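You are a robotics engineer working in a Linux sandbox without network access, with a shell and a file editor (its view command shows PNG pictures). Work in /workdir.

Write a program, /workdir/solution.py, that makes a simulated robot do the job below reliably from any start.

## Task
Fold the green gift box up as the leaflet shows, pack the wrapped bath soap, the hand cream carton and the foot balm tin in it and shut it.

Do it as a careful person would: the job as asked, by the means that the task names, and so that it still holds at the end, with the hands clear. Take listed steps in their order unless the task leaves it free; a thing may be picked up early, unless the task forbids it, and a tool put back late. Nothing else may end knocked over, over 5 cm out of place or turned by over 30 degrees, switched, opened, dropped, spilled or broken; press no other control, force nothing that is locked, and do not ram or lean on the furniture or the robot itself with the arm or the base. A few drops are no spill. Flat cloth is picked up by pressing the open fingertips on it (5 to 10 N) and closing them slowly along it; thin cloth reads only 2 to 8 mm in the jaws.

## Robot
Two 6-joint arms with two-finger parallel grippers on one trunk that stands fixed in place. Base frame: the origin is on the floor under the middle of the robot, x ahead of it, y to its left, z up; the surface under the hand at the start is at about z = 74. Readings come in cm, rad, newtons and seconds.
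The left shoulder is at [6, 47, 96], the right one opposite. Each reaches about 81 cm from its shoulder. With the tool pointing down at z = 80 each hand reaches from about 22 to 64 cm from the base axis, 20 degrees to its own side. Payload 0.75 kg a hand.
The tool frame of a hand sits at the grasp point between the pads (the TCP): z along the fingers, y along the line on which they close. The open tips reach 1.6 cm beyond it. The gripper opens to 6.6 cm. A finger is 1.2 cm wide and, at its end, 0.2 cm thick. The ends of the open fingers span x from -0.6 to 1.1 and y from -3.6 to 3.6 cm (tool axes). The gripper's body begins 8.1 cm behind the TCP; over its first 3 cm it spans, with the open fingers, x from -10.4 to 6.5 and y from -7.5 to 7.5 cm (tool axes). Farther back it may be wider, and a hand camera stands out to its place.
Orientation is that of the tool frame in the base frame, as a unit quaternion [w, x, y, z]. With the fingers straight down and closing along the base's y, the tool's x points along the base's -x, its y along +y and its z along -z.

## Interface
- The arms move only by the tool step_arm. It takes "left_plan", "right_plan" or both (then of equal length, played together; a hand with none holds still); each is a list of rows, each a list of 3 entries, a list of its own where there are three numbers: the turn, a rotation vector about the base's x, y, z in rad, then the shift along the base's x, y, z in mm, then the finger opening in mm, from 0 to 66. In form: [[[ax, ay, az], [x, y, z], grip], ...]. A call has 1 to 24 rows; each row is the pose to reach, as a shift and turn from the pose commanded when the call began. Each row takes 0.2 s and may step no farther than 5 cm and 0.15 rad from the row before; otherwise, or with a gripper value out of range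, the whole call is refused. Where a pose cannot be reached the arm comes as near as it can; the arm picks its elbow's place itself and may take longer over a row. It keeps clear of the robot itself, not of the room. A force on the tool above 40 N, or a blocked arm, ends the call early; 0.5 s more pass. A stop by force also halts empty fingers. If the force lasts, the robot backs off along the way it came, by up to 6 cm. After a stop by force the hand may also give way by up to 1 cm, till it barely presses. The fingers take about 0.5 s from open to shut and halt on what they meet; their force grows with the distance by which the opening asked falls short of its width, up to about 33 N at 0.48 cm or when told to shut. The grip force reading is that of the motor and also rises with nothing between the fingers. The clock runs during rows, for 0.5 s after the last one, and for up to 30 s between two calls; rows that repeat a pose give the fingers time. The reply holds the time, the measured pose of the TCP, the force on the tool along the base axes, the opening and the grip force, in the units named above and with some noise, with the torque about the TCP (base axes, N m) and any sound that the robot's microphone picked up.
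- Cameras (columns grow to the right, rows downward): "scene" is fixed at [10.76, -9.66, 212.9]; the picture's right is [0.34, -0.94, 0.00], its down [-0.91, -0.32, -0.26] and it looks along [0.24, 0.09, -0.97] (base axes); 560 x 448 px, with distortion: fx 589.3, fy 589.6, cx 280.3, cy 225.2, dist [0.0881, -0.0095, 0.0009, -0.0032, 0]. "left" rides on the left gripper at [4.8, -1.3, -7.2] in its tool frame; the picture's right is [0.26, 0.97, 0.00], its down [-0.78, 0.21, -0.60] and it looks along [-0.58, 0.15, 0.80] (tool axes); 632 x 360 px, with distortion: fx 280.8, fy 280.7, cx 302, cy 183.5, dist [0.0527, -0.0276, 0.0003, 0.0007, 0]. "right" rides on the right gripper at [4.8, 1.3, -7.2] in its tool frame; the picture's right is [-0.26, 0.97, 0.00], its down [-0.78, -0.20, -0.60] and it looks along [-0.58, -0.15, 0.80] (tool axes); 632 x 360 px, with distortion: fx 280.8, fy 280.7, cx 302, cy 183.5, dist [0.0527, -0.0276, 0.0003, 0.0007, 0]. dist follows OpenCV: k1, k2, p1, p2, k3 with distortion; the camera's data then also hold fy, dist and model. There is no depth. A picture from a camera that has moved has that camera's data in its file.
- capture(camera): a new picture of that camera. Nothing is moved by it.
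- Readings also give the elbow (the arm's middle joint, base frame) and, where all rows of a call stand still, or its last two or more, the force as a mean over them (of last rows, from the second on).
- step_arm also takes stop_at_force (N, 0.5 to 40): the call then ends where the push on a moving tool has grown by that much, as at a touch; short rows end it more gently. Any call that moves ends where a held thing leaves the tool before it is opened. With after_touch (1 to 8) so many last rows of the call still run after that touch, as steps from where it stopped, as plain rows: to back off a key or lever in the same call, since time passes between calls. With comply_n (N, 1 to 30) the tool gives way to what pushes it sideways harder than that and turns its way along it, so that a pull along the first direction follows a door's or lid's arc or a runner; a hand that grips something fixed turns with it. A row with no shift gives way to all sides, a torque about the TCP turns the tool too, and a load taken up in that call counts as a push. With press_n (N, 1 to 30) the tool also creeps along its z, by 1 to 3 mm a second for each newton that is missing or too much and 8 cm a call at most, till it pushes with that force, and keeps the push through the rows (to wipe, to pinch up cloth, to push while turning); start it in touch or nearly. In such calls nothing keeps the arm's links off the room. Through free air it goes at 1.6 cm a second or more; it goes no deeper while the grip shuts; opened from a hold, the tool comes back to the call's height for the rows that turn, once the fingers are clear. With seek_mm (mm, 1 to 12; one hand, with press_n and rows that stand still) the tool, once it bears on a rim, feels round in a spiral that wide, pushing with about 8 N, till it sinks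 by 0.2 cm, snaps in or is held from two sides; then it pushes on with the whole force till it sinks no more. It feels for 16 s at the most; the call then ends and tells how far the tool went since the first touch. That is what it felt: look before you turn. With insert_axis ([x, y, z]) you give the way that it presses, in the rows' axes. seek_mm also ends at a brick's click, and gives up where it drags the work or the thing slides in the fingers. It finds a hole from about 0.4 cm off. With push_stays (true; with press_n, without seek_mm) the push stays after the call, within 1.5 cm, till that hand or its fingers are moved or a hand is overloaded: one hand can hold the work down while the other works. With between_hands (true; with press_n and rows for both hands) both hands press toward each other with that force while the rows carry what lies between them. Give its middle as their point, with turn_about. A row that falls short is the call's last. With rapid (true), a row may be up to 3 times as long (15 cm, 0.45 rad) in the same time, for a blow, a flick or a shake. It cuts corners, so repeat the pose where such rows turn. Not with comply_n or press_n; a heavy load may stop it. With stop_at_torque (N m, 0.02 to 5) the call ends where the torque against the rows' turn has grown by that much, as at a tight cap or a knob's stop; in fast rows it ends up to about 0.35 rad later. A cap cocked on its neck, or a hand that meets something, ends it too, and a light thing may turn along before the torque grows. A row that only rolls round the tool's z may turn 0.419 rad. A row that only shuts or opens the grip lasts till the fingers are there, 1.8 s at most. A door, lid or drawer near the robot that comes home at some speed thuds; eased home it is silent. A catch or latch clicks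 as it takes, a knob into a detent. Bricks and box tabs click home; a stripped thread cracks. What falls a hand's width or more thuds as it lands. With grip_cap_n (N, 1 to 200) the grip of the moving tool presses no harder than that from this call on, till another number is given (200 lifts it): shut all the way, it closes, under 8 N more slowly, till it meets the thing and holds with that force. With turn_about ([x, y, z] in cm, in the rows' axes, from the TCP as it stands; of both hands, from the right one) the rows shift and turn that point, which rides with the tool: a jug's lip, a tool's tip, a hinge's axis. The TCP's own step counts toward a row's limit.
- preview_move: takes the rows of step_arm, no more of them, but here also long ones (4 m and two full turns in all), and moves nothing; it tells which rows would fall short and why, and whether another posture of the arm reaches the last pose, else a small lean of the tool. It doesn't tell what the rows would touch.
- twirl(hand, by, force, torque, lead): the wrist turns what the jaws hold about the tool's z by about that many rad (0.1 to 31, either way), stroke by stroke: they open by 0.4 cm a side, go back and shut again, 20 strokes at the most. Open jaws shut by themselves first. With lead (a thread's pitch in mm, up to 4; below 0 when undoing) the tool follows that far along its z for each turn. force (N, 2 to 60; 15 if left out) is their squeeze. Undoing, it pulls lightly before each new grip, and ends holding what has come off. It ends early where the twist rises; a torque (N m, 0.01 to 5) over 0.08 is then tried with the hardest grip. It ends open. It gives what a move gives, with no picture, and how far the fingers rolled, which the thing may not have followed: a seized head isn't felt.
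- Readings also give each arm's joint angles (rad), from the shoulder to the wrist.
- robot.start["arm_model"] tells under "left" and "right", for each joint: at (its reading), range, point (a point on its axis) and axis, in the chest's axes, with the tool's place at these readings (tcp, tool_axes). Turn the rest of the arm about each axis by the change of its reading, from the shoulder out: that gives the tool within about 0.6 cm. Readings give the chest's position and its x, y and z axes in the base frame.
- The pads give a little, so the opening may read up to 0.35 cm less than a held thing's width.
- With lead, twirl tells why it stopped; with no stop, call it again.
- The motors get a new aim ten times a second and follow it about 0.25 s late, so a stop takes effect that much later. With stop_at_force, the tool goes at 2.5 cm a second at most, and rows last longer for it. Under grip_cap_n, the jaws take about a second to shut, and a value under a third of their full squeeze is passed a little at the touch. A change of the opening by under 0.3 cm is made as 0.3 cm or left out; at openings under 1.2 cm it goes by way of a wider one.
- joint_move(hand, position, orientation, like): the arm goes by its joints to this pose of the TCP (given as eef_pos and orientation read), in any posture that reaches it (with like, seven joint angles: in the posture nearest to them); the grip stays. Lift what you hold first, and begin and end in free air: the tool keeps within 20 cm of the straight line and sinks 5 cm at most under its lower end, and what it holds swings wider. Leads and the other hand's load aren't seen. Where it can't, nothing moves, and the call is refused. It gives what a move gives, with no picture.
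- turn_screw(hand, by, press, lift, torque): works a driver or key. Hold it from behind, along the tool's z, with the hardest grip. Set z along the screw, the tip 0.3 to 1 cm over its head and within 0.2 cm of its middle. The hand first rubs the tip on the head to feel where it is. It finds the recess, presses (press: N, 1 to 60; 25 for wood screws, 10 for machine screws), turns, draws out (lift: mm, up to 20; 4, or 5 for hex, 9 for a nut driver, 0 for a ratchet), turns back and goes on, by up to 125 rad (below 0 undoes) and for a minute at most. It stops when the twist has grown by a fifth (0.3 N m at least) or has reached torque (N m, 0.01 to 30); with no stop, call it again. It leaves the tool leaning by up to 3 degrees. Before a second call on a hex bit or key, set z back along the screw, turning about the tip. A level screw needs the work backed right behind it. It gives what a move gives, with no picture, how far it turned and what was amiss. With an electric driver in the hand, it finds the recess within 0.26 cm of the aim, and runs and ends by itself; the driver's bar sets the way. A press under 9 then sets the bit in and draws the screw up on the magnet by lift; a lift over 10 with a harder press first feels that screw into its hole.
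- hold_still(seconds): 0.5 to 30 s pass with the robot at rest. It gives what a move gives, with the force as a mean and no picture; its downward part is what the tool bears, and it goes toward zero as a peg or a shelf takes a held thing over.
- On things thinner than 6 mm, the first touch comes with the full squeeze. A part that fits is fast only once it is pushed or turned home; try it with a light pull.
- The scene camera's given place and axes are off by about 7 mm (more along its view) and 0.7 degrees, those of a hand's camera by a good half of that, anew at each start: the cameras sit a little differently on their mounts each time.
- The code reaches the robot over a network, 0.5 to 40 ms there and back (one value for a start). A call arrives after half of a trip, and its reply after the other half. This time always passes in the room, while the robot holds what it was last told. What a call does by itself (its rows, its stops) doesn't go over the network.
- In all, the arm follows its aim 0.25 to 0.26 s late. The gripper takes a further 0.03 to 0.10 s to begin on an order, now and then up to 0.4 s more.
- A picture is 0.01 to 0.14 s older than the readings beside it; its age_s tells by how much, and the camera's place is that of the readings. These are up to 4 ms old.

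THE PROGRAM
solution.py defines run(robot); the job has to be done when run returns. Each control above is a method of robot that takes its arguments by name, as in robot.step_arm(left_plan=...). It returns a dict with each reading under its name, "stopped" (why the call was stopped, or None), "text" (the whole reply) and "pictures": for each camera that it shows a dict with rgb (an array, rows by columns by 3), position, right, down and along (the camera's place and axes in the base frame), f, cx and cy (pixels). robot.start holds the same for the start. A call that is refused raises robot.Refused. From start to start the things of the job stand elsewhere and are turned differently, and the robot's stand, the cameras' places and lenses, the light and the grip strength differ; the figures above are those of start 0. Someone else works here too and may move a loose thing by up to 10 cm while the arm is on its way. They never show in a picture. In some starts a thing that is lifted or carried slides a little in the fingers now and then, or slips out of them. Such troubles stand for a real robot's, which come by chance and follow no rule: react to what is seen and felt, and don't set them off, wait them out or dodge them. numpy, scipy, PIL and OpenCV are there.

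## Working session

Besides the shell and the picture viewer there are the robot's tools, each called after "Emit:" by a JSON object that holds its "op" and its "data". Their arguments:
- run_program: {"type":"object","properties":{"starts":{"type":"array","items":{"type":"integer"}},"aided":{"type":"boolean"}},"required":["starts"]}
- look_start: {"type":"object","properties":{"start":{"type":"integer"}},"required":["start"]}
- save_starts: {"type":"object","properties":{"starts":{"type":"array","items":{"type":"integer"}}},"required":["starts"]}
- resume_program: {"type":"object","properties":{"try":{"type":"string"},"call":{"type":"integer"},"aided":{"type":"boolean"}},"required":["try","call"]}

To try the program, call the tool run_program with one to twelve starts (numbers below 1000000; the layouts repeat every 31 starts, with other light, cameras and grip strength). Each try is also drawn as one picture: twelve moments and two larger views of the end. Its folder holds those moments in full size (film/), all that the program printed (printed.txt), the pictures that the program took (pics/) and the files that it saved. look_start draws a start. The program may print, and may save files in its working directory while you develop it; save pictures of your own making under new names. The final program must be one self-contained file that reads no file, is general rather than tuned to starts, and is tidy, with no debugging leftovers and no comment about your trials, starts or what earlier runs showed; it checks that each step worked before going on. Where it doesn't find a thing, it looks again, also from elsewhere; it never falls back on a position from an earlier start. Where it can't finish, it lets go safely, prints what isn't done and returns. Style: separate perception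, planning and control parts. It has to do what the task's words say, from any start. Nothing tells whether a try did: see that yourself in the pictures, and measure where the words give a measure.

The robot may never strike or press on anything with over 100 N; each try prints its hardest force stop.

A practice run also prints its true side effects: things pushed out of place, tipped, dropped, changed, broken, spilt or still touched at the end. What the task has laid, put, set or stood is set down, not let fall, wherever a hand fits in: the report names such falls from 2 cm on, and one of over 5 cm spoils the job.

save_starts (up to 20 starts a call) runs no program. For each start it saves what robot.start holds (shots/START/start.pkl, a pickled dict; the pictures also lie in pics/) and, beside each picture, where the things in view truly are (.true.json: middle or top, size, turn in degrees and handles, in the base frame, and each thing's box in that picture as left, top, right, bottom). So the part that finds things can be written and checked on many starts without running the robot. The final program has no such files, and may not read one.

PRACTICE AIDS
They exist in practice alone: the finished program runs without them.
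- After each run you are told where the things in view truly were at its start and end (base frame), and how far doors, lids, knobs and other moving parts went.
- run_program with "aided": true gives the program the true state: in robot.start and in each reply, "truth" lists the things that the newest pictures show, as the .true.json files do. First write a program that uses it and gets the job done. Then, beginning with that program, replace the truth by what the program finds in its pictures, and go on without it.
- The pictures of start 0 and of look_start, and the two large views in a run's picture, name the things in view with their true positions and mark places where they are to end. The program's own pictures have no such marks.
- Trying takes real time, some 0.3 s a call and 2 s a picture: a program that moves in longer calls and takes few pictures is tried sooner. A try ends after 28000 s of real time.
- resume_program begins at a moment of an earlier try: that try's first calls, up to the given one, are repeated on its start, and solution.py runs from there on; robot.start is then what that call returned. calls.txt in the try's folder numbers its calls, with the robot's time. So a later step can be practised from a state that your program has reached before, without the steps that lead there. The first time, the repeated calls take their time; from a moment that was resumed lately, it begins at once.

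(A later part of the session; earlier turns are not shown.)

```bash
        """Go to `hover(plan)` and look, till the box is where the plan has it; returns the plan as it then is."""
        for _ in range(3):
            self.travel(plan.hand, hover(plan))
            moved = self.look(plan.hand, hinges=hinges)
            plan = plan.again(self.box)
            if moved < 2:
                return plan
            if self.room.rate(plan) < 0:
                break
        raise Setback('the box has been moved')

    def pin(self, plan, spots):
        """Have the other hand hold the box down, clear of a plan's hand."""
        hand = OTHER[plan.hand]
        arm = self.hands[hand]
        if arm.goal.force.any() and apart(plan.balls(), arm.balls()).min() > 3:
            return
        self.unpin(hand)
        pins = [pin for spot in spots for pin in Pin.options(self.box, hand, spot)]
        pin = self.choose([pin for pin in pins if self.room.rate(pin) > 0 and pin.spares_box()], plan)
        pin = self.approach(pin, lambda pin: pin.keys[0])
        tip = self.hands.touch(hand, pin.way)
        if abs(tip[2] - pin.way.p[2]) > 0.8:
            raise Setback('the finger did not come down on the box')
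        self.hands.go(hand, Way(tip, force=-22 * UP, point=TIPS))

    def make_ready(self, works):
        """Bring the box to where the first of the works can be done, and the goods out of its way."""
        room = self.room
        for _ in range(6):
            ease = room.rate_work(works[0], self.box.pose[None])[0]
            if ease > room.ENOUGH:
                break
            targets = room.stations(works, max(self.box.angles['left side'], self.box.angles['right side']) > 70)
            if not targets or ease > max(0, room.rate_work(works[0], targets[0][None])[0] - 0.5):
                break
            self.park(*HANDS)
            self.move_box(*room.first_haul(targets))
        plans = [self.choose(kind.options(self.box, *given)) for kind, *given in works[0]]
        self.clear_goods([plan.balls() for plan in plans])

    def move_box(self, plan, poses):
        hand, sweep = plan.hand, [self.box.moved(pose) for pose in poses[::2]]
        self.clear_goods([(box.cloud()[None, ::2], 1.) for box in sweep] + [plan.again(box).balls() for box in sweep])
        plan = self.approach(plan, lambda plan: plan.keys[0])
        poses = np.linspace(self.box.pose, poses[-1], 7)
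        if isinstance(plan, Drag):
            tip = self.hands.touch(hand, plan.way)
            shift = np.r_[poses[-1, :2] - poses[0, :2], 0]
            self.hands.go(hand, Way(tip, force=-10 * UP, point=TIPS),
                          Way(tip + shift, force=4 * unit(shift) - 10 * UP, point=TIPS), speed=1.2)
            self.hands.lift_off(hand, 8 * UP)
        else:
            self.pinch(hand, plan.way)
            ways = [plan.again(self.box.moved(pose)).way._replace(gap=0) for pose in poses]
            self.hands.go(hand, *[way.shifted(0.3 * UP) for way in ways], ways[-1], speed=1.5, turn_rate=0.06)
            self.hands.go(hand, Way(gap=30), ways[-1].shifted(8 * UP)._replace(gap=30))
        self.room.box = self.box.moved(poses[-1])
        self.look(hand, drift=2)

    def pinch(self, hand, way, force=200):
        """Come down over an edge of card and shut the fingers on it."""
        self.hands.go(hand, way.shifted(-3.5 * way.R[:, 2]), way, speed=2)
        self.hands.settle(hand)
        self.hands.go(hand, Way(gap=0), hold=2 if force > 30 else 5, grip_cap_n=force)
        if not 1.2 < self.hands[hand].gap < 6:
            raise Setback('the fingers did not take the card')

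    def clear_goods(self, keep_off):
        """Put aside the goods that lie too near some sets of balls."""
        for name, good in list(self.room.goods.items()):
            within = (np.abs(self.box.to_local(good.origin)[:2]) < 8).all()
            if not within and min(clear_of(balls, good.cloud()).min() for balls in keep_off) < 2:
                self.park('left')
                spots = self.room.free_spots(good, keep_off)
                self.move_good(name, lambda: [Good(name, *spot, yaw) for spot in spots for yaw in range(0, 360, 45)])

    def move_good(self, name, targets, into_box=False):
        """Bring a good to one of `targets()` and see that it is there."""
        for _ in range(6):
            plan = self.take(name, targets, CARD * into_box)
            if plan and self.put(plan, targets if into_box else None):
                return
        raise Trouble(f'the {name} could not be moved')

    def take(self, name, targets, level):
        """Pick a good up; returns the plan for the rest, or None if that is to be tried again."""
        if name not in self.room.goods:
            self.seek_goods([name])
        good = self.room.goods[name]
        plan = self.room.transfer(good, targets(), level)
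        if plan is None:
            if level and self.room.transfer(good, [good], 0):
                spots = self.room.free_spots(good, [])
                self.move_good(name, lambda: [Good(name, *spot, yaw) for spot in spots for yaw in range(0, 360, 45)])
            else:
                self.pull_nearer(good)
            return None
        hand, arm = plan.hand, self.hands[plan.hand]
        self.travel(hand, plan.lookout)
        del self.room.goods[name]
        if self.spot_goods([self.view(hand)], [name]):
            return None
        seen = plan.again(self.room.goods[name], plan.target)
        if norm(seen.good.origin - good.origin) > 2.5 or abs(seen.good.pose[2] - plan.good.pose[2]) > 15:
            return None
        plan = seen
        self.hands.go(hand, plan.pick.shifted(3 * UP))
        self.hands.settle(hand)
        self.hands.go(hand, plan.pick, speed=1)
        if arm.at(TIPS)[2] < plan.pick.p[2] + 0.8:
            self.hands.go(hand, Way(gap=10 * good.width - 14), hold=5, grip_cap_n=15)
        if not self.grips(hand):
            self.hands.go(hand, plan.pick, plan.lookout)
            return None
        self.held = plan
        del self.room.goods[name]
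        self.hands.go(hand, plan.pick.shifted(8.5 * UP)._replace(gap=None), hold=0)
        return plan

    def grips(self, hand):
        arm = self.hands[hand]
        return arm.squeeze > 4 and arm.gap > arm.goal.gap + 2

    def put(self, plan, targets):
        """Set the held good down; returns whether it is then seen in its place."""
        hand, name = plan.hand, plan.good.name
        gap = self.hands[hand].goal.gap
        if self.grips(hand):
            self.travel(hand, plan.place.shifted(8.5 * UP)._replace(gap=gap), plan.load)
        if targets and self.grips(hand):
            self.look(hand)
            plan = plan.again(plan.good, targets()[0])
            self.hands.go(hand, plan.place.shifted(7 * UP)._replace(gap=gap), plan.place.shifted(3 * UP)._replace(gap=gap))
        if not self.grips(hand):
            self.held = None
            self.hands.go(hand, Way(self.hands[hand].goal.p + 3 * UP, gap=plan.place.gap))
            return False
        self.hands.settle(hand)
        self.set_down(hand, plan.place)
        self.hands.go(hand, plan.place.shifted(7 * UP),
                      plan.place.shifted(9 * UP + 2.5 * plan.place.R[:, 0] * FLAT)._replace(gap=66))
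        if self.spot_goods([self.view(hand), self.view('scene')], [name]):
            return False
        return norm(self.room.goods[name].origin - plan.target.origin) < (1.5 if targets else 3)

    def set_down(self, hand, way):
        shut = way._replace(gap=None)
        self.hands.go(hand, shut.shifted(1.2 * UP), speed=1.5, hold=0)
        self.hands.go(hand, shut, shut._replace(force=-4 * UP), speed=0.5)
        self.hands.go(hand, Way(self.hands[hand].pose()[0], gap=way.gap, force=ZERO), hold=2)
        self.held = None

    def pull_nearer(self, good):
        """Slide a good that no hand can take towards the right shoulder, with a finger on its top."""
        raise Trouble(f'the {good.name} is out of reach')

    def recover(self):
        """After a setback: put down what is held, let go and draw both hands back."""
        if self.held:
            hand, arm = self.held.hand, self.hands[self.held.hand]
            if self.grips(hand):
                self.travel(hand, self.held.pick.shifted(8.5 * UP)._replace(gap=arm.goal.gap), self.held.load)
                self.set_down(hand, self.held.pick)
            self.held = None
        for hand in HANDS:
            arm = self.hands[hand]
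            if not self.parked(hand):
                self.hands.go(hand, Way(arm.pose()[0], gap=min(arm.gap + 20, 66), force=ZERO), grip_cap_n=200)
                back = arm.goal.shifted(3 * UP - 5 * arm.goal.R[:, 2])
                if self.room.ease(hand, back.p, back.R, back.gap) > -1:
                    self.hands.go(hand, back, speed=2, hold=0)
        self.park(*HANDS)


E
python3 - <<'E'
s=open('/workdir/src/d_plan.py').read()
s=s.replace('''    def cloud(self, without=None):''','''    def first_haul(self, targets):
        """The haul to the best target that one hold reaches, or else as far as one gets."""
        hauls = []
        for rank, target in enumerate(targets):
            plan, poses = self.haul(target)
            if plan and np.allclose(poses[-1], target) and (rank < 20 or not hauls):
                return plan, poses
            hauls += [(plan, poses)] if plan else []
        if not hauls:
            raise Trouble('the box cannot be brought within reach')
        return hauls[0]

    def cloud(self, without=None):''')
open('/workdir/src/d_plan.py','w').write(s)
E
cat > src/g_job.py <<'E'
# ---------------------------------------------------------------- the job

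Crease = namedtuple('Crease', 'least aim most peak')
CREASES = {'side': Crease(82, 87, 100, 146), 'wing': Crease(84, 89, 100, 156), 'flap': Crease(64, 73, 84, 132)}
EARS = ('right back ear', 'left back ear', 'right front ear', 'left front ear')
FRONT_HINGES = {'front wall': (0, 100), 'wall top': (0, 110), 'inner wall': (0, 115)}
LATCHED = {'front wall': 90, 'wall top': 83, 'inner wall': 97}
FRONT_WORK = [(Front,), (Seat,), (Pin, 'left', (0, 3))]
RAISING_WORK = [(LidLift,), (LidPush,), (Pin, 'right', (0, 1))]
SHUTTING_WORK = [(LidPush,), (Tuck,)]


def ear_work(name):
    return [(Ear, name), (Pin, 'left', (0, 8)) if 'front' in name else (Pin, 'right', (0, -8))]


class Job(Worker):
    """The steps of the job.  Each starts from what it finds, so it can be tried again."""

    def survey(self, pictures):
        """Find the leaflet, the table and the blank, roughly."""
        room = self.room
        for again in (False, True):
            room.leaflet = None
            views = [self.view(camera, None if again else pictures[camera]) for camera in ('scene', *HANDS)]
            room.leaflet = find_leaflet(views) or Leaflet(300, 0, 0)
            for view in views:
                view.hide(room.leaflet)
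            found = search_box(views, Box(40, 10), range(-180, 180, 5))
            room.box, wrong = track_box(views[:1], found, {}, 2)
            if wrong < 0.1:
                return
            self.park(*HANDS)
        raise Trouble('the flat box is nowhere to be seen')

    def calibrate(self):
        """Measure the arms' and cameras' errors against the flat blank, and note where all things are."""
        room, shots = self.room, []
        self.look(drift=2)
        for hand in HANDS:
            self.park(OTHER[hand])
            for way in lookouts(room, hand, self.box.at(0, 2 - 6 * MIRROR[hand])):
                self.travel(hand, way, hold=2)
                picture = self.hands.capture(hand)
                shots.append((hand, self.hands[hand].q, picture))
        self.park('right')
        if self.look(drift=2) > 1.2:
            raise Setback('the box has been moved')
        picture = self.hands.capture('scene')
        room.box, room.offsets = self.eyes.calibrate(shots, self.view('scene', picture), self.box, room.leaflet)
        for hand in HANDS:
            self.hands[hand].correct(room.offsets[hand], np.zeros(6))
        views = [self.eyes.scene_view(picture)]
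        views += [self.eyes.hand_view(hand, picture, q + room.offsets[hand], 66) for hand, q, picture in shots]
        room.leaflet, room.table = find_leaflet(views[:1] + views[1::3]) or room.leaflet, Tabletop(views[0])
        for view in views:
            view.hide(room.leaflet)
        self.seek_goods(self.spot_goods(views[:1] + views[:0:-1], GOOD_SIZES))

    def bend(self, name, later):
        """Work a panel's crease till the panel stays up by itself."""
        crease, plan, angles = CREASES[name.split()[-1]], None, []
        peak, hinges = crease.peak, {name: (-3, 125)}
        for _ in range(12):
            if self.box.angles[name] >= crease.least:
                return
            if plan is None or self.room.rate(plan) < 0.3:
                self.make_ready([[(Bend, name)], *later])
                plan = self.choose([plan for plan in Bend.options(self.box, name) if self.keeps_off(plan)])
                self.park(OTHER[plan.hand])
                plan = self.approach(plan, lambda plan: plan.keys[0], hinges)
            angles.append(self.box.angles[name])
            reached = self.bend_once(plan, peak, (-1.8, -2.6, -1)[(len(angles) - 1) % 3])
            self.look(plan.hand, hinges=hinges, drift=1.5)
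            plan = plan.again(self.box)
            if reached >= peak:
                peak = min(peak + 1.3 * max(crease.aim - self.box.angles[name], 0), 168)
        raise Trouble(f'the {name} does not stay up')

    def keeps_off(self, plan):
        return True

    def bend_once(self, plan, peak, level):
        """One stroke on a crease, towards `peak` if the panel stands high enough; returns the angle aimed at."""
        hands, hand, arm = self.hands, plan.hand, self.hands[plan.hand]
        rest, width, tilt = max(self.box.angles[plan.name], 0), plan.width, plan.TILT
        first = level if rest < 6 else 2.
        edge = width * cos(rest) + CARD / 2 * sin(rest)
        spot = plan.crease - min(6.1 - edge, 0.8 * width) * plan.out
        hands.go(hand, plan.way(spot + 6 * UP, first, 66), hold=0)
        tip = hands.touch(hand, plan.way(spot, first, 66), grip_cap_n=15)
        if abs(tip[2] - spot[2]) > 0.9:
            raise Setback(f'the finger did not come down beside the {plan.name}')
        gap = 10 * ((plan.crease - tip) @ plan.out + edge)
        hands.go(hand, plan.way(tip, first, 66, -18 * UP),
                 *[plan.way(tip, first, g, opening=max(g, gap)) for g in (*np.arange(62, gap - 6, -4.), gap - 7)],
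                 hold=3, force_rate=7)

        tip, back = arm.at(fingertip(-plan.sign, arm.gap)), arm.gap / 10 + 0.08 - edge
        height, ways = width * sin(rest) - arm.gap / 10 * sin(max(first, 0)), []
        for angle in np.linspace(first, tilt, 14)[1:]:
            slope = np.degrees(np.arcsin(np.clip((height + back * sin(angle)) / width, -1, sin(max(62, rest)))))
            gap = 10 * (back * cos(angle) + width * cos(slope) + CARD / 2 * sin(slope))
            ways.append(plan.way(tip, angle, gap - np.interp(slope, [45, 62], [7, 0]), opening=gap))
        aimed = tilt + slope
        if slope > 52:
            aimed = min(peak, tilt + 90 + 30 * (back > 0.62 * width))
            reach = back * cos(tilt) + width * cos(aimed - tilt)
            if aimed > tilt + 90:
                reach = back * sin(180 - aimed) / sin(180 - aimed + tilt)
            last = 10 * (reach + CARD / 2)
            ways += [plan.way(tip, tilt, g) for g in (*np.arange(gap - 3.5, last + 3, -3.5), last)]
        hands.go(hand, *ways, hold=8, grip_cap_n=15 if rest < 46 else 25)

        gaps, tip = np.linspace(min(arm.gap + 4, 65), 66, 8), arm.at(fingertip(-plan.sign, arm.gap))
        hands.go(hand, *[plan.way(tip, angle, g, -12 * UP)
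                         for g, angle in zip(gaps, np.interp(range(8), [0, 3, 7], [tilt, tilt - 8, 5]))],
                 Way(force=ZERO), plan.way(tip + UP, 5, 66), plan.way(tip + 8 * UP, 0, 66), force_rate=7)
        return aimed

    def fold_ear(self, name, later):
        hinges, peak = {name: (-10, 125)}, Ear.PEAK
        for _ in range(4):
            if self.box.angles[name] >= 84:
                return
            self.make_ready([ear_work(name), *later])
            plan = self.choose(Ear.options(self.box, name))
            self.unpin(plan.hand)
            self.pin(plan, [(0, y * plan.corner[1]) for y in (-11.5, -4, 0)])
            plan = self.approach(plan.again(self.box),
                                 lambda plan: plan.way(self.box.angles[name], 30).shifted(6 * UP), hinges)
            rest = self.box.angles[name]
            side = PANELS[name].parent
            splay = (self.box.on(side, PANELS[name].crease + 2 * PANELS[side].outward)
                     - self.box.folded({side: 90}).on(side, PANELS[name].crease + 2 * PANELS[side].outward))
            self.pinch(plan.hand, plan.way(rest, 30).shifted(splay * FLAT))
            self.hands.go(plan.hand, *[plan.way(angle, 0) for angle in (*np.arange(rest, peak, 6.3), peak)], hold=2)
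            self.hands.go(plan.hand, *[plan.way(angle, 0) for angle in np.linspace(peak, 90, 12)],
                          Way(gap=30), plan.way(90, 50).shifted(6 * UP))
            self.look(plan.hand, hinges={**hinges, side: (self.box.angles[side], self.box.angles[side] + 1)})
            peak = Ear.PEAK + 5
        raise Trouble(f'the {name} does not stay in')

    def fold_front(self, later):
        self.make_ready([FRONT_WORK, *later])
        plan = self.choose(Front.options(self.box))
        self.unpin('right')
        self.pin(plan, [(0, 3), (0, 5)])
        for _ in range(4):
            if sum(self.box.angles[name] for name in FRONT_HINGES) > 55:
                break
            self.crease_front(plan)
        else:
            raise Trouble('the front wall does not come up')
        self.roll_front(plan)
        self.latch_front(plan)

    def crease_front(self, plan):
        """Lift the inner wall by its edge, take it, and bend the three creases by it."""
        hands, arm = self.hands, self.hands['right']
        plan = self.approach(plan.again(self.box), lambda plan: plan.keys[0], FRONT_HINGES)
        low = hands.touch('right', plan.way(-20.6, 0, 20, 66))[2] - TABLE
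        hands.go('right', plan.way(-19.55, low, 20, 66, (8, 2)), speed=0.4, force_rate=2)
        ways = []
        for angle in (*np.arange(2, 26, 2.5), *range(27, 59, 3)):
            y, z = -14.3 - 5.3 * cos(angle), 5.3 * sin(angle)
            ways.append(plan.way(y, z + low, 20, 66, 9 * unit([-8.65 - y, 0.7 * z])))
        hands.go('right', *ways, hold=5)
        hands.go('right', Way(force=ZERO), plan.way(-21, 3 + low, 20, 66), plan.way(-21.5, 1.5 + low, 42, 45),
                 plan.way(-20.5, 0.2 + low, 42, 45))
        hands.settle('right')
        hands.go('right', plan.way(-18.6, 0.25 + low, 42, 45), plan.way(-17.1, 3 + low, 42, 45, (2, -4)), speed=0.6)
        hands.go('right', *[plan.way(-17.1, 3.2 + low, 42, gap, opening=gap + 2) for gap in (36, 27, 18, 9, 0)],
                 hold=3, grip_cap_n=200)

        def holding(wall, bent, *push):
            spot = self.box.to_local(self.box.folded({'front wall': wall, 'wall top': bent / 2, 'inner wall': bent / 2})
                                     .on('inner wall', (0, -18.23, 0)))
            return plan.way(spot[1], spot[2] + low, np.clip(90 - wall - bent, -20, 42), 0, push)

        if arm.gap > 1.2:
            keys = [(15, 30, 2, -3), (8, 60, 6, 2), (3, 90, 8, 3), (0, 100, 10, 3)]
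            hands.go('right', *[holding(*key) for key in between(keys, 7)], hold=10)
            keys = [(0, 88, 0, 0), (25, 75, 2, -5), (55, 58, 4, -5), (55, 58, 4, -5), (25, 75, 0, 0)]
            hands.go('right', *[holding(*key) for key in between(keys, 7)])
        hands.go('right', Way(gap=40, force=ZERO), Way(arm.goal.p - 4 * arm.goal.R[:, 2]), plan.way(-21, 9, 40, 48))
        self.look('right', hinges=FRONT_HINGES)

    def roll_front(self, plan):
        """Push the front wall up with one finger while the other brings the inner wall down, and pinch both."""
        hands, arm = self.hands, self.hands['right']
        plan = self.approach(plan.again(self.box), lambda plan: plan.way(-21, 9, 40, 48, x=3), FRONT_HINGES)
        hands.go('right', plan.way(-18.5, 2.1, 56, 48, x=3))
        hands.settle('right')
        keys = [(-18.5, 2.1, 56, 48, 0, 0), (-14.5, 2.1, 56, 48, 2, 0), (-11.6, 3.1, 56, 48, 5, -2),
                (-9.1, 4.3, 52, 52, 9, 0), (-9.1, 3.9, 30, 48, 7, 4), (-9.05, 3.4, 15, 41, 4, 9),
                (-9, 2.7, 5, 27, 4, 6), (-9, 2.3, -5, 12, 4, 2)]
        hands.go('right', *[plan.way(*key[:4], key[4:], x=3) for key in between(keys, 6)], grip_cap_n=200)
        for tilt in (-12, 0):
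            hands.go('right', plan.way(-8.85 + arm.gap / 20, 2.3, tilt, 0, (2, 0), x=3), hold=3)
        if not 5 < arm.gap < 13:
            raise Setback('the inner wall did not come down')

    def latch_front(self, plan):
        """While the walls are pinched, press on their top and ease the pinch till the tabs click."""
        hands = self.hands
        self.room.box = self.box.folded(LATCHED)
        self.unpin('left')
        self.look()
        plan = plan.again(self.box)
        plan.keys = [hands['right'].goal._replace(gap=30)]
        seat = self.choose(Seat.options(self.box), plan)
        self.travel('left', seat.keys[0])
        tip = hands.touch('left', seat.way)
        hands.go('left', Way(tip, force=-28 * UP, point=seat.way.point), hold=2)
        hands.heard = ''
        for gap in (14, 17, 12):
            hands.go('right', Way(gap=gap), hold=3)
            hands.go('right', Way(gap=0), hold=3)
            if 'click' in hands.heard:
                break
        hands.go('right', Way(gap=60, force=ZERO), hold=2)
        hands.lift_off('left', 6 * UP)
        hands.lift_off('right', 9 * UP)
        self.look('right', hinges={name: (40, 115) for name in FRONT_HINGES})
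        if 'click' not in hands.heard:
            raise Setback('the tabs did not click')
        self.room.box = self.box.folded({**LATCHED, 'left front ear': 90, 'right front ear': 90})

    def raise_lid(self, later):
        """Crease the back wall, so that it stands with the lid."""
        hands, hinges = self.hands, {'back wall': (0, 95), 'lid': (0, 60)}
        self.make_ready([RAISING_WORK, *later])
        push = self.choose(LidPush.options(self.box))
        self.unpin('left')
        self.pin(push, [(0, 1), (0, -1)])
        for _ in range(3):
            if self.box.on('lid', (0, 30.28, 0))[2] > TABLE + 5:
                break
            lift = self.approach(self.choose(LidLift.options(self.box)), lambda plan: plan.keys[0], hinges)
            self.pinch('left', lift.way(self.box.angles['back wall'], 30), 11)
            hands.go('left', *[lift.way(angle, 0) for angle in np.linspace(0, lift.TOP, 14)], hold=8)
            hands.go('left', *[lift.way(angle, 0) for angle in np.linspace(lift.TOP, 30, 8)], Way(gap=35))
            hands.go('left', Way(hands['left'].goal.p - 5 * hands['left'].goal.R[:, 2]), grip_cap_n=200)
            self.look('left', hinges=hinges)
        else:
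            raise Setback('the lid does not come up')
        push = push.again(self.box)
        wall, lid = self.box.angles['back wall'], self.box.angles['lid']
        under = push.way(wall, lid, 13, 2.6, 55)
        self.travel('left', under.shifted(6.5 * push.back + 3.5 * UP))
        hands.go('left', under, speed=1.5)
        keys = [(wall, lid, 13, 2.6, 55), (50, 10, 12, 0.2, 57), (70, 12, 8, 0.2, 57), (85, 15, 5, 0.2, 57),
                (96, 15, 4.3, 0.2, 52)]
        hands.go('left', *[push.way(*key) for key in between(keys, 8)], hold=10)
        hands.go('left', *[push.way(*key) for key in between([keys[-1], (52, 8, 5, 1.5, 57)], 8)],
                 push.way(52, 8, 5, 1.5, 57).shifted(7 * push.back + 3 * UP))
        self.unpin('right')
        self.look('right', hinges=hinges)
        if self.box.angles['back wall'] < 25:
            raise Setback('the back wall does not stay up')

    def pack(self, name):
        def targets():
            return [Good(name, *self.box.at(*PACKING[name])[:2], self.box.pose[2] + by) for by in (90, 270)]

        self.park('left')
        self.move_good(name, targets, into_box=True)

    def shut(self):
        """Push the lid over with the left hand while the right one guides its flap in."""
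        hands = self.hands
        hinges = {'back wall': (20, 100), 'lid': (0, 100)}
        self.make_ready([SHUTTING_WORK])
        tuck = self.approach(self.choose(Tuck.options(self.box)), lambda plan: plan.keys[0], hinges)
        push = self.choose(LidPush.options(self.box))
        wall, lid = self.box.angles['back wall'], self.box.angles['lid']
        if lid < 45:
            tip = hands.touch('right', tuck.way(-8.4, 5.6))
            hands.go('right', Way(tip, force=-15 * UP, point=TIPS))
        start = (wall, lid, 5, 1.5, np.interp(lid, [20, 50], [57, 45]))
        self.travel('left', push.way(*start).shifted(6 * push.back + 3 * UP))
        keys = [start, (92, max(lid, 20), 4.3, 0.2, min(start[-1], 52)), (92, max(lid, 50), 4.3, 0.2, 45)]
        hands.go('left', *[push.way(*key) for key in [start, *between(keys, 6)]])
        hands.go('left', *[push.straddle(angle, 3 * i) for i, angle in enumerate((50, 52, 54, 55))], hold=2)
        hands.go('right', Way(force=ZERO), tuck.way(-11.5, 7))
        self.room.box = self.box.folded({'back wall': 90, 'lid': 55})
        self.look('right', hinges={'lid': (35, 80), 'lid flap': (50, 100)})
        tuck, push = tuck.again(self.box), push.again(self.box)
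        lid, flap = self.box.angles['lid'], self.box.angles['lid flap']
        hands.go('right', tuck.on_flap(89, lid, flap, 2), tuck.on_flap(89, lid, flap, 0.6))
        hands.settle('right')
        hands.go('right', *[tuck.on_flap(89, lid + 3 * t, flap + (108 - flap) * t, push=9 * t)
                            for t in np.linspace(0, 1, 7)], hold=2)
        angles = np.linspace(lid + 5, 77, 6)
        hands.follow({'right': [tuck.on_flap(89, angle, 106, push=9) for angle in angles for _ in range(3)],
                      'left': [push.straddle(angle, 9) for angle in angles for _ in range(3)]}, speed=0.5, hold=2)
        hands.go('left', push.straddle(80, 12), speed=0.5, hold=2)
        hands.go('right', Way(force=ZERO), tuck.way(-11.5, 7), speed=1)
        self.look('right', hinges={'lid': (55, 100), 'lid flap': (20, 125)})
        if self.box.angles['lid'] < 82:
            raise Setback('the flap did not go in')
        hands.go('right', tuck.way(-10, 11.5), tuck.way(-5.5, 11))
        hands.go('right', tuck.way(-5.5, 5.7), tuck.way(-5.5, 5.7)._replace(force=-8 * UP), speed=0.8, hold=2)
        hands.lift_off('left', 9 * UP, 66)
        hands.lift_off('right', 9 * UP)

    def check_shut(self):
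        self.park(*HANDS)
        self.look(hinges={'back wall': (60, 100), 'lid': (40, 105)})
        if self.box.angles['back wall'] + self.box.angles['lid'] < 172:
            raise Setback('the lid has sprung open')

    def steps(self, pictures):
        """What is to be done, in words and as calls."""
        def side_order():
            sides = ['left side', 'right side']
            return sorted(sides, key=lambda side: -self.room.rate_work([(Bend, side)], self.box.pose[None])[0])

        lid_parts = ('right lid wing', 'left lid wing', 'lid flap')
        works = ([ear_work(name) for name in EARS] + [FRONT_WORK] + [[(Bend, name)] for name in lid_parts]
                 + [RAISING_WORK, SHUTTING_WORK])
        yield 'find the box', lambda: self.survey(pictures)
        yield 'measure the box and the goods', self.calibrate
        yield 'raise the first side', lambda: self.bend(side_order()[0], [[(Bend, side_order()[1])]])
        yield 'raise the second side', lambda: [self.bend(side, works) for side in side_order()]
        for i, name in enumerate(EARS):
            yield f'fold the {name} in', lambda name=name, i=i: self.fold_ear(name, works[i + 1:])
        yield 'roll the front wall over the ears', lambda: self.fold_front(works[5:])
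        for i, name in enumerate(lid_parts):
            yield f'fold the {name}', lambda name=name, i=i: self.bend(name, works[6 + i:])
        yield 'raise the back wall and the lid', lambda: self.raise_lid(works[9:])
        for name in PACKING:
            yield f'pack the {name}', lambda name=name: self.pack(name)
        yield 'shut the lid', lambda: (self.shut(), self.check_shut())

    def persist(self, step):
        """Do a step, drawing back and looking anew after each setback."""
        for tries_left in range(4, -1, -1):
            try:
                return step()
            except Setback as setback:
                if not tries_left:
                    raise
                print(f'Trying again: {setback}.')
                self.recover()


def between(keys, count):
    """`count` steps from each row of numbers to the next."""
    return np.vstack([np.linspace(a, b, count + 1)[1:] for a, b in zip(keys, keys[1:])])


def run(robot):
    job = Job(robot)
    steps = list(job.steps(robot.start['pictures']))
    for i, (_, step) in enumerate(steps):
        try:
            job.persist(step)
        except Trouble as trouble:
            print(f'Stopped: {trouble}. Not done: ' + '; '.join(words for words, _ in steps[i:]) + '.')
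            try:
                job.recover()
            except Trouble as further:
                print(f'The hands could not be drawn back: {further}.')
            return
    print('The box is folded, packed and shut.')
E
cat > dev/wrap.py <<'E'
"""dev wrapper: logging, truth comparison, checkpoints"""
import sys,pickle,glob,time,traceback,re; sys.path.insert(0,'/workdir/dev')
import numpy as np, prog, model
from prog import *
np.set_printoptions(precision=1,suppress=True,linewidth=220)
def ab(k): return ''.join(w[0] for w in k.split())
NAMES={'soap':'wrapped bath soap','carton':'hand cream carton','tin':'foot balm tin'}
class Spy:
    def __init__(s,robot): s.r=robot; s.start=robot.start; s.Refused=robot.Refused; s.n=0; s.truth={}; s.note(robot.start); s.pics=[]; s.job=None; s.verbose=False
    def note(s,r):
        for t in r.get('truth',[]) or []: s.truth[t['name'].replace('green gift box ','')]=dict(t,n=s.n)
    def __getattr__(s,tool):
        def f(**kw):
            r=getattr(s.r,tool)(**kw); s.n+=1; s.note(r); s.last=r
            ex=[l for l in r['text'].split('\n') if not l.startswith(('t:','left_','right_','chest','left joints','right joints','stops so')) and l.strip()]
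            if ex and tool!='capture': print(f'    !{s.n}',[e[:80] for e in ex])
            if tool=='capture':
                c=kw['camera']; J=s.job; p=dict(r['pictures'][c]); s.pics.append(dict(n=s.n,cam=c,pic=p,truth=dict(s.truth),tag='',state=pickle.dumps((J.eyes,J.room,J.hands.arms))))
            return r
        return f
    def tbox(s):
        if 'green gift box' not in s.truth: return None
        b=model.true_box(s.truth); return Box(*b.c[:2],np.degrees(b.a),{k:v for k,v in b.ang.items() if k!='floor'})
    def angles(s): return ' '.join(f"{ab(k)}={t['now']:.0f}" for k,t in sorted(s.truth.items()) if 'now' in t and abs(t['now'])>1.5)
class Dev(Job):
    def look(self,*hands,hinges=None,drift=0.8):
        S=self.hands.robot; t0=time.process_time()
        try: return super().look(*hands,hinges=hinges,drift=drift)
        finally:
            T=S.tbox(); b=self.box; who=sys._getframe(1).f_code.co_name
            for e in S.pics[-1-len(hands):]: e['tag']=who; e['box']=b; e['hinges']=hinges; e['drift']=drift
            o=f'  #{S.n} {who} {"".join(h[0] for h in hands)} {b.pose}'
            if T: o+=f' e{b.pose-T.pose} '+' '.join(f'{ab(k)}={b.angles[k]:.0f}/{T.angles[k]:.0f}' for k in hinges or {})
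            else: o+=' '+' '.join(f'{ab(k)}={b.angles[k]:.0f}' for k in hinges or {})
            for h in hands:
                a=self.hands[h]; p,R=forward(h,a.q+a.offsets); p2,R2=a.pose(); o+=f' trim{p2-p}{np.degrees(norm(to_rotvec(R2@R.T))):.1f}'
            print(o+f' w{prog.WRONG[-1]:.3f}')
    def spot_goods(self,views,names):
        m=super().spot_goods(views,names); S=self.hands.robot; o=''
        for n in names:
            if n in m: o+=f' {n}:-'; continue
            g=self.room.goods[n]; t=S.truth.get(NAMES[n]); o+=f' {n}{g.pose}'
            if t: d=g.pose-np.r_[t['centre'][:2],t['yaw']]; d[2]=wrap(d[2],180)*(n!='tin'); o+=f"e{d} z{t['centre'][2]} t{t['tilt']}"
        if names: print(f'  #{S.n} goods'+o)
        return m
    def move_box(self,plan,poses):
        print('  move',type(plan).__name__,plan.style,poses[0],'->',poses[-1]); return super().move_box(plan,poses)
    def choose(self,plans,beside=None):
        p=super().choose(plans,beside)
        if sys._getframe(1).f_code.co_name not in('<listcomp>','make_ready'): print('  plan',type(p).__name__,p.style,round(float(self.room.rate(p)),1),round(float(apart(p.balls(),beside.balls()).min()),1) if beside else '')
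        return p
    def peek(self,tag,cam='scene'):
        S=self.hands.robot; self.hands.capture(cam); S.pics[-1]['tag']=tag; T=S.tbox(); o=f'    #{S.n} {tag} '+S.angles()
        if T:
            o+=f' {T.pose}'
            for h in HANDS:
                a=self.hands[h]
                if not self.parked(h): o+=f" {h[0]}{T.to_local(a.at(TIPS))} g{a.gap:.0f}/{a.squeeze:.0f} F{np.array(S.last[h+'_wrist_force']).round().astype(int)}"
        print(o)
prog.WRONG=[0]
_tb=prog.track_box
def tb(*a):
    r=_tb(*a); prog.WRONG.append(r[1]); return r
prog.track_box=tb
def main(robot,resume=None,stop=None,cls=Dev,hook=None):
    S=Spy(robot); marks={}; first=0
    if resume:
        d=sorted(glob.glob(f'/workdir/runs/{resume[0]:03d}_*'))
        d=[x for x in d if len(resume)<3 or x.endswith(f'start{resume[2]}')][0]
        marks=pickle.load(open(d+'/marks.pkl','rb')); first=resume[1]; S.n,blob=marks[first]; marks={k:v for k,v in marks.items() if k<=first}
        job=cls.__new__(cls); job.hands=Hands.__new__(Hands); job.hands.robot=S; job.hands.heard=''
        job.eyes,job.room,job.hands.arms,truth,extra=pickle.loads(blob); job.__dict__.update(extra); S.truth={**truth,**S.truth}
    else: job=cls(S)
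    S.job=job; t0=time.time()
    try:
        if hook: return hook(job)
        for i,(words,step) in enumerate(list(job.steps(robot.start.get('pictures')))):
            if i<first: continue
            marks[i]=(S.n,pickle.dumps((job.eyes,job.room,job.hands.arms,S.truth,{k:v for k,v in job.__dict__.items() if k not in('eyes','room','hands')})))
            if stop is not None and i>=stop: break
            print(f'== {i} #{S.n} {words} [{time.time()-t0:.0f}s] {S.angles()}')
            job.persist(step)
            if i==1: print('  offsets',*[np.degrees(job.room.offsets[h]) for h in HANDS],'leaflet',job.room.leaflet.pose,'box e',job.box.pose-S.tbox().pose if S.tbox() else '')
        else: print('DONE',end=' ')
    except Exception as e:
        print('FAILED',repr(e)); 
        if not isinstance(e,Trouble): print(traceback.format_exc()[-1500:])
    finally:
        print(f'#{S.n} [{time.time()-t0:.0f}s]',S.angles()); pickle.dump(marks,open('marks.pkl','wb'))
        for e in S.pics: e['pic']['rgb']=cv2.imencode('.png',np.asarray(e['pic']['rgb']))[1]
        pickle.dump(S.pics,open('log2.pkl','wb'))
E
cat > solution.py <<'E'
import sys; sys.path.insert(0,'/workdir/dev')
from wrap import *
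def run(robot): main(robot,stop=4)
E
python3 dev/build.py; python3 -c "
import sys; sys.path.insert(0,'dev'); import wrap"; df -h /workdir | tail -1; python3 - <<'E'
import sys,pickle; sys.path.insert(0,'/workdir/dev')
from prog import *
for i in (0,5,13,24):
    S=pickle.load(open(f'/workdir/shots/{i}/start.pkl','rb'))
    for h in HANDS:
        R=Rotation.from_quat(np.roll(S[h+'_orientation'],-1)).as_matrix(); q=S['pictures'][h]
        print(i,h,((q['position']-np.array(S[h+'_eef_pos']))@R-MOUNTS[h][0]).round(2),np.abs(R.T@np.c_[q['right'],q['down'],q['along']]-MOUNTS[h][1]).max().round(4),S[h+'_finger_gap'])
E
```

```text
/dev/vda        252G  2.7G   79G   4% /
0 left [ 0.1  -0.02  0.05] 0.0012 6.59
0 right [ 0.    0.01 -0.11] 0.0018 6.59
5 left [-0.04  0.06  0.08] 0.0026 6.6
5 right [-0.02 -0.04 -0.07] 0.0031 6.6
13 left [-0.08 -0.08  0.09] 0.0013 6.6
13 right [ 0.    0.02 -0.1 ] 0.0014 6.6
24 left [ 0.09 -0.06  0.08] 0.0026 6.6
24 right [ 0.01  0.   -0.1 ] 0.0019 6.6
```

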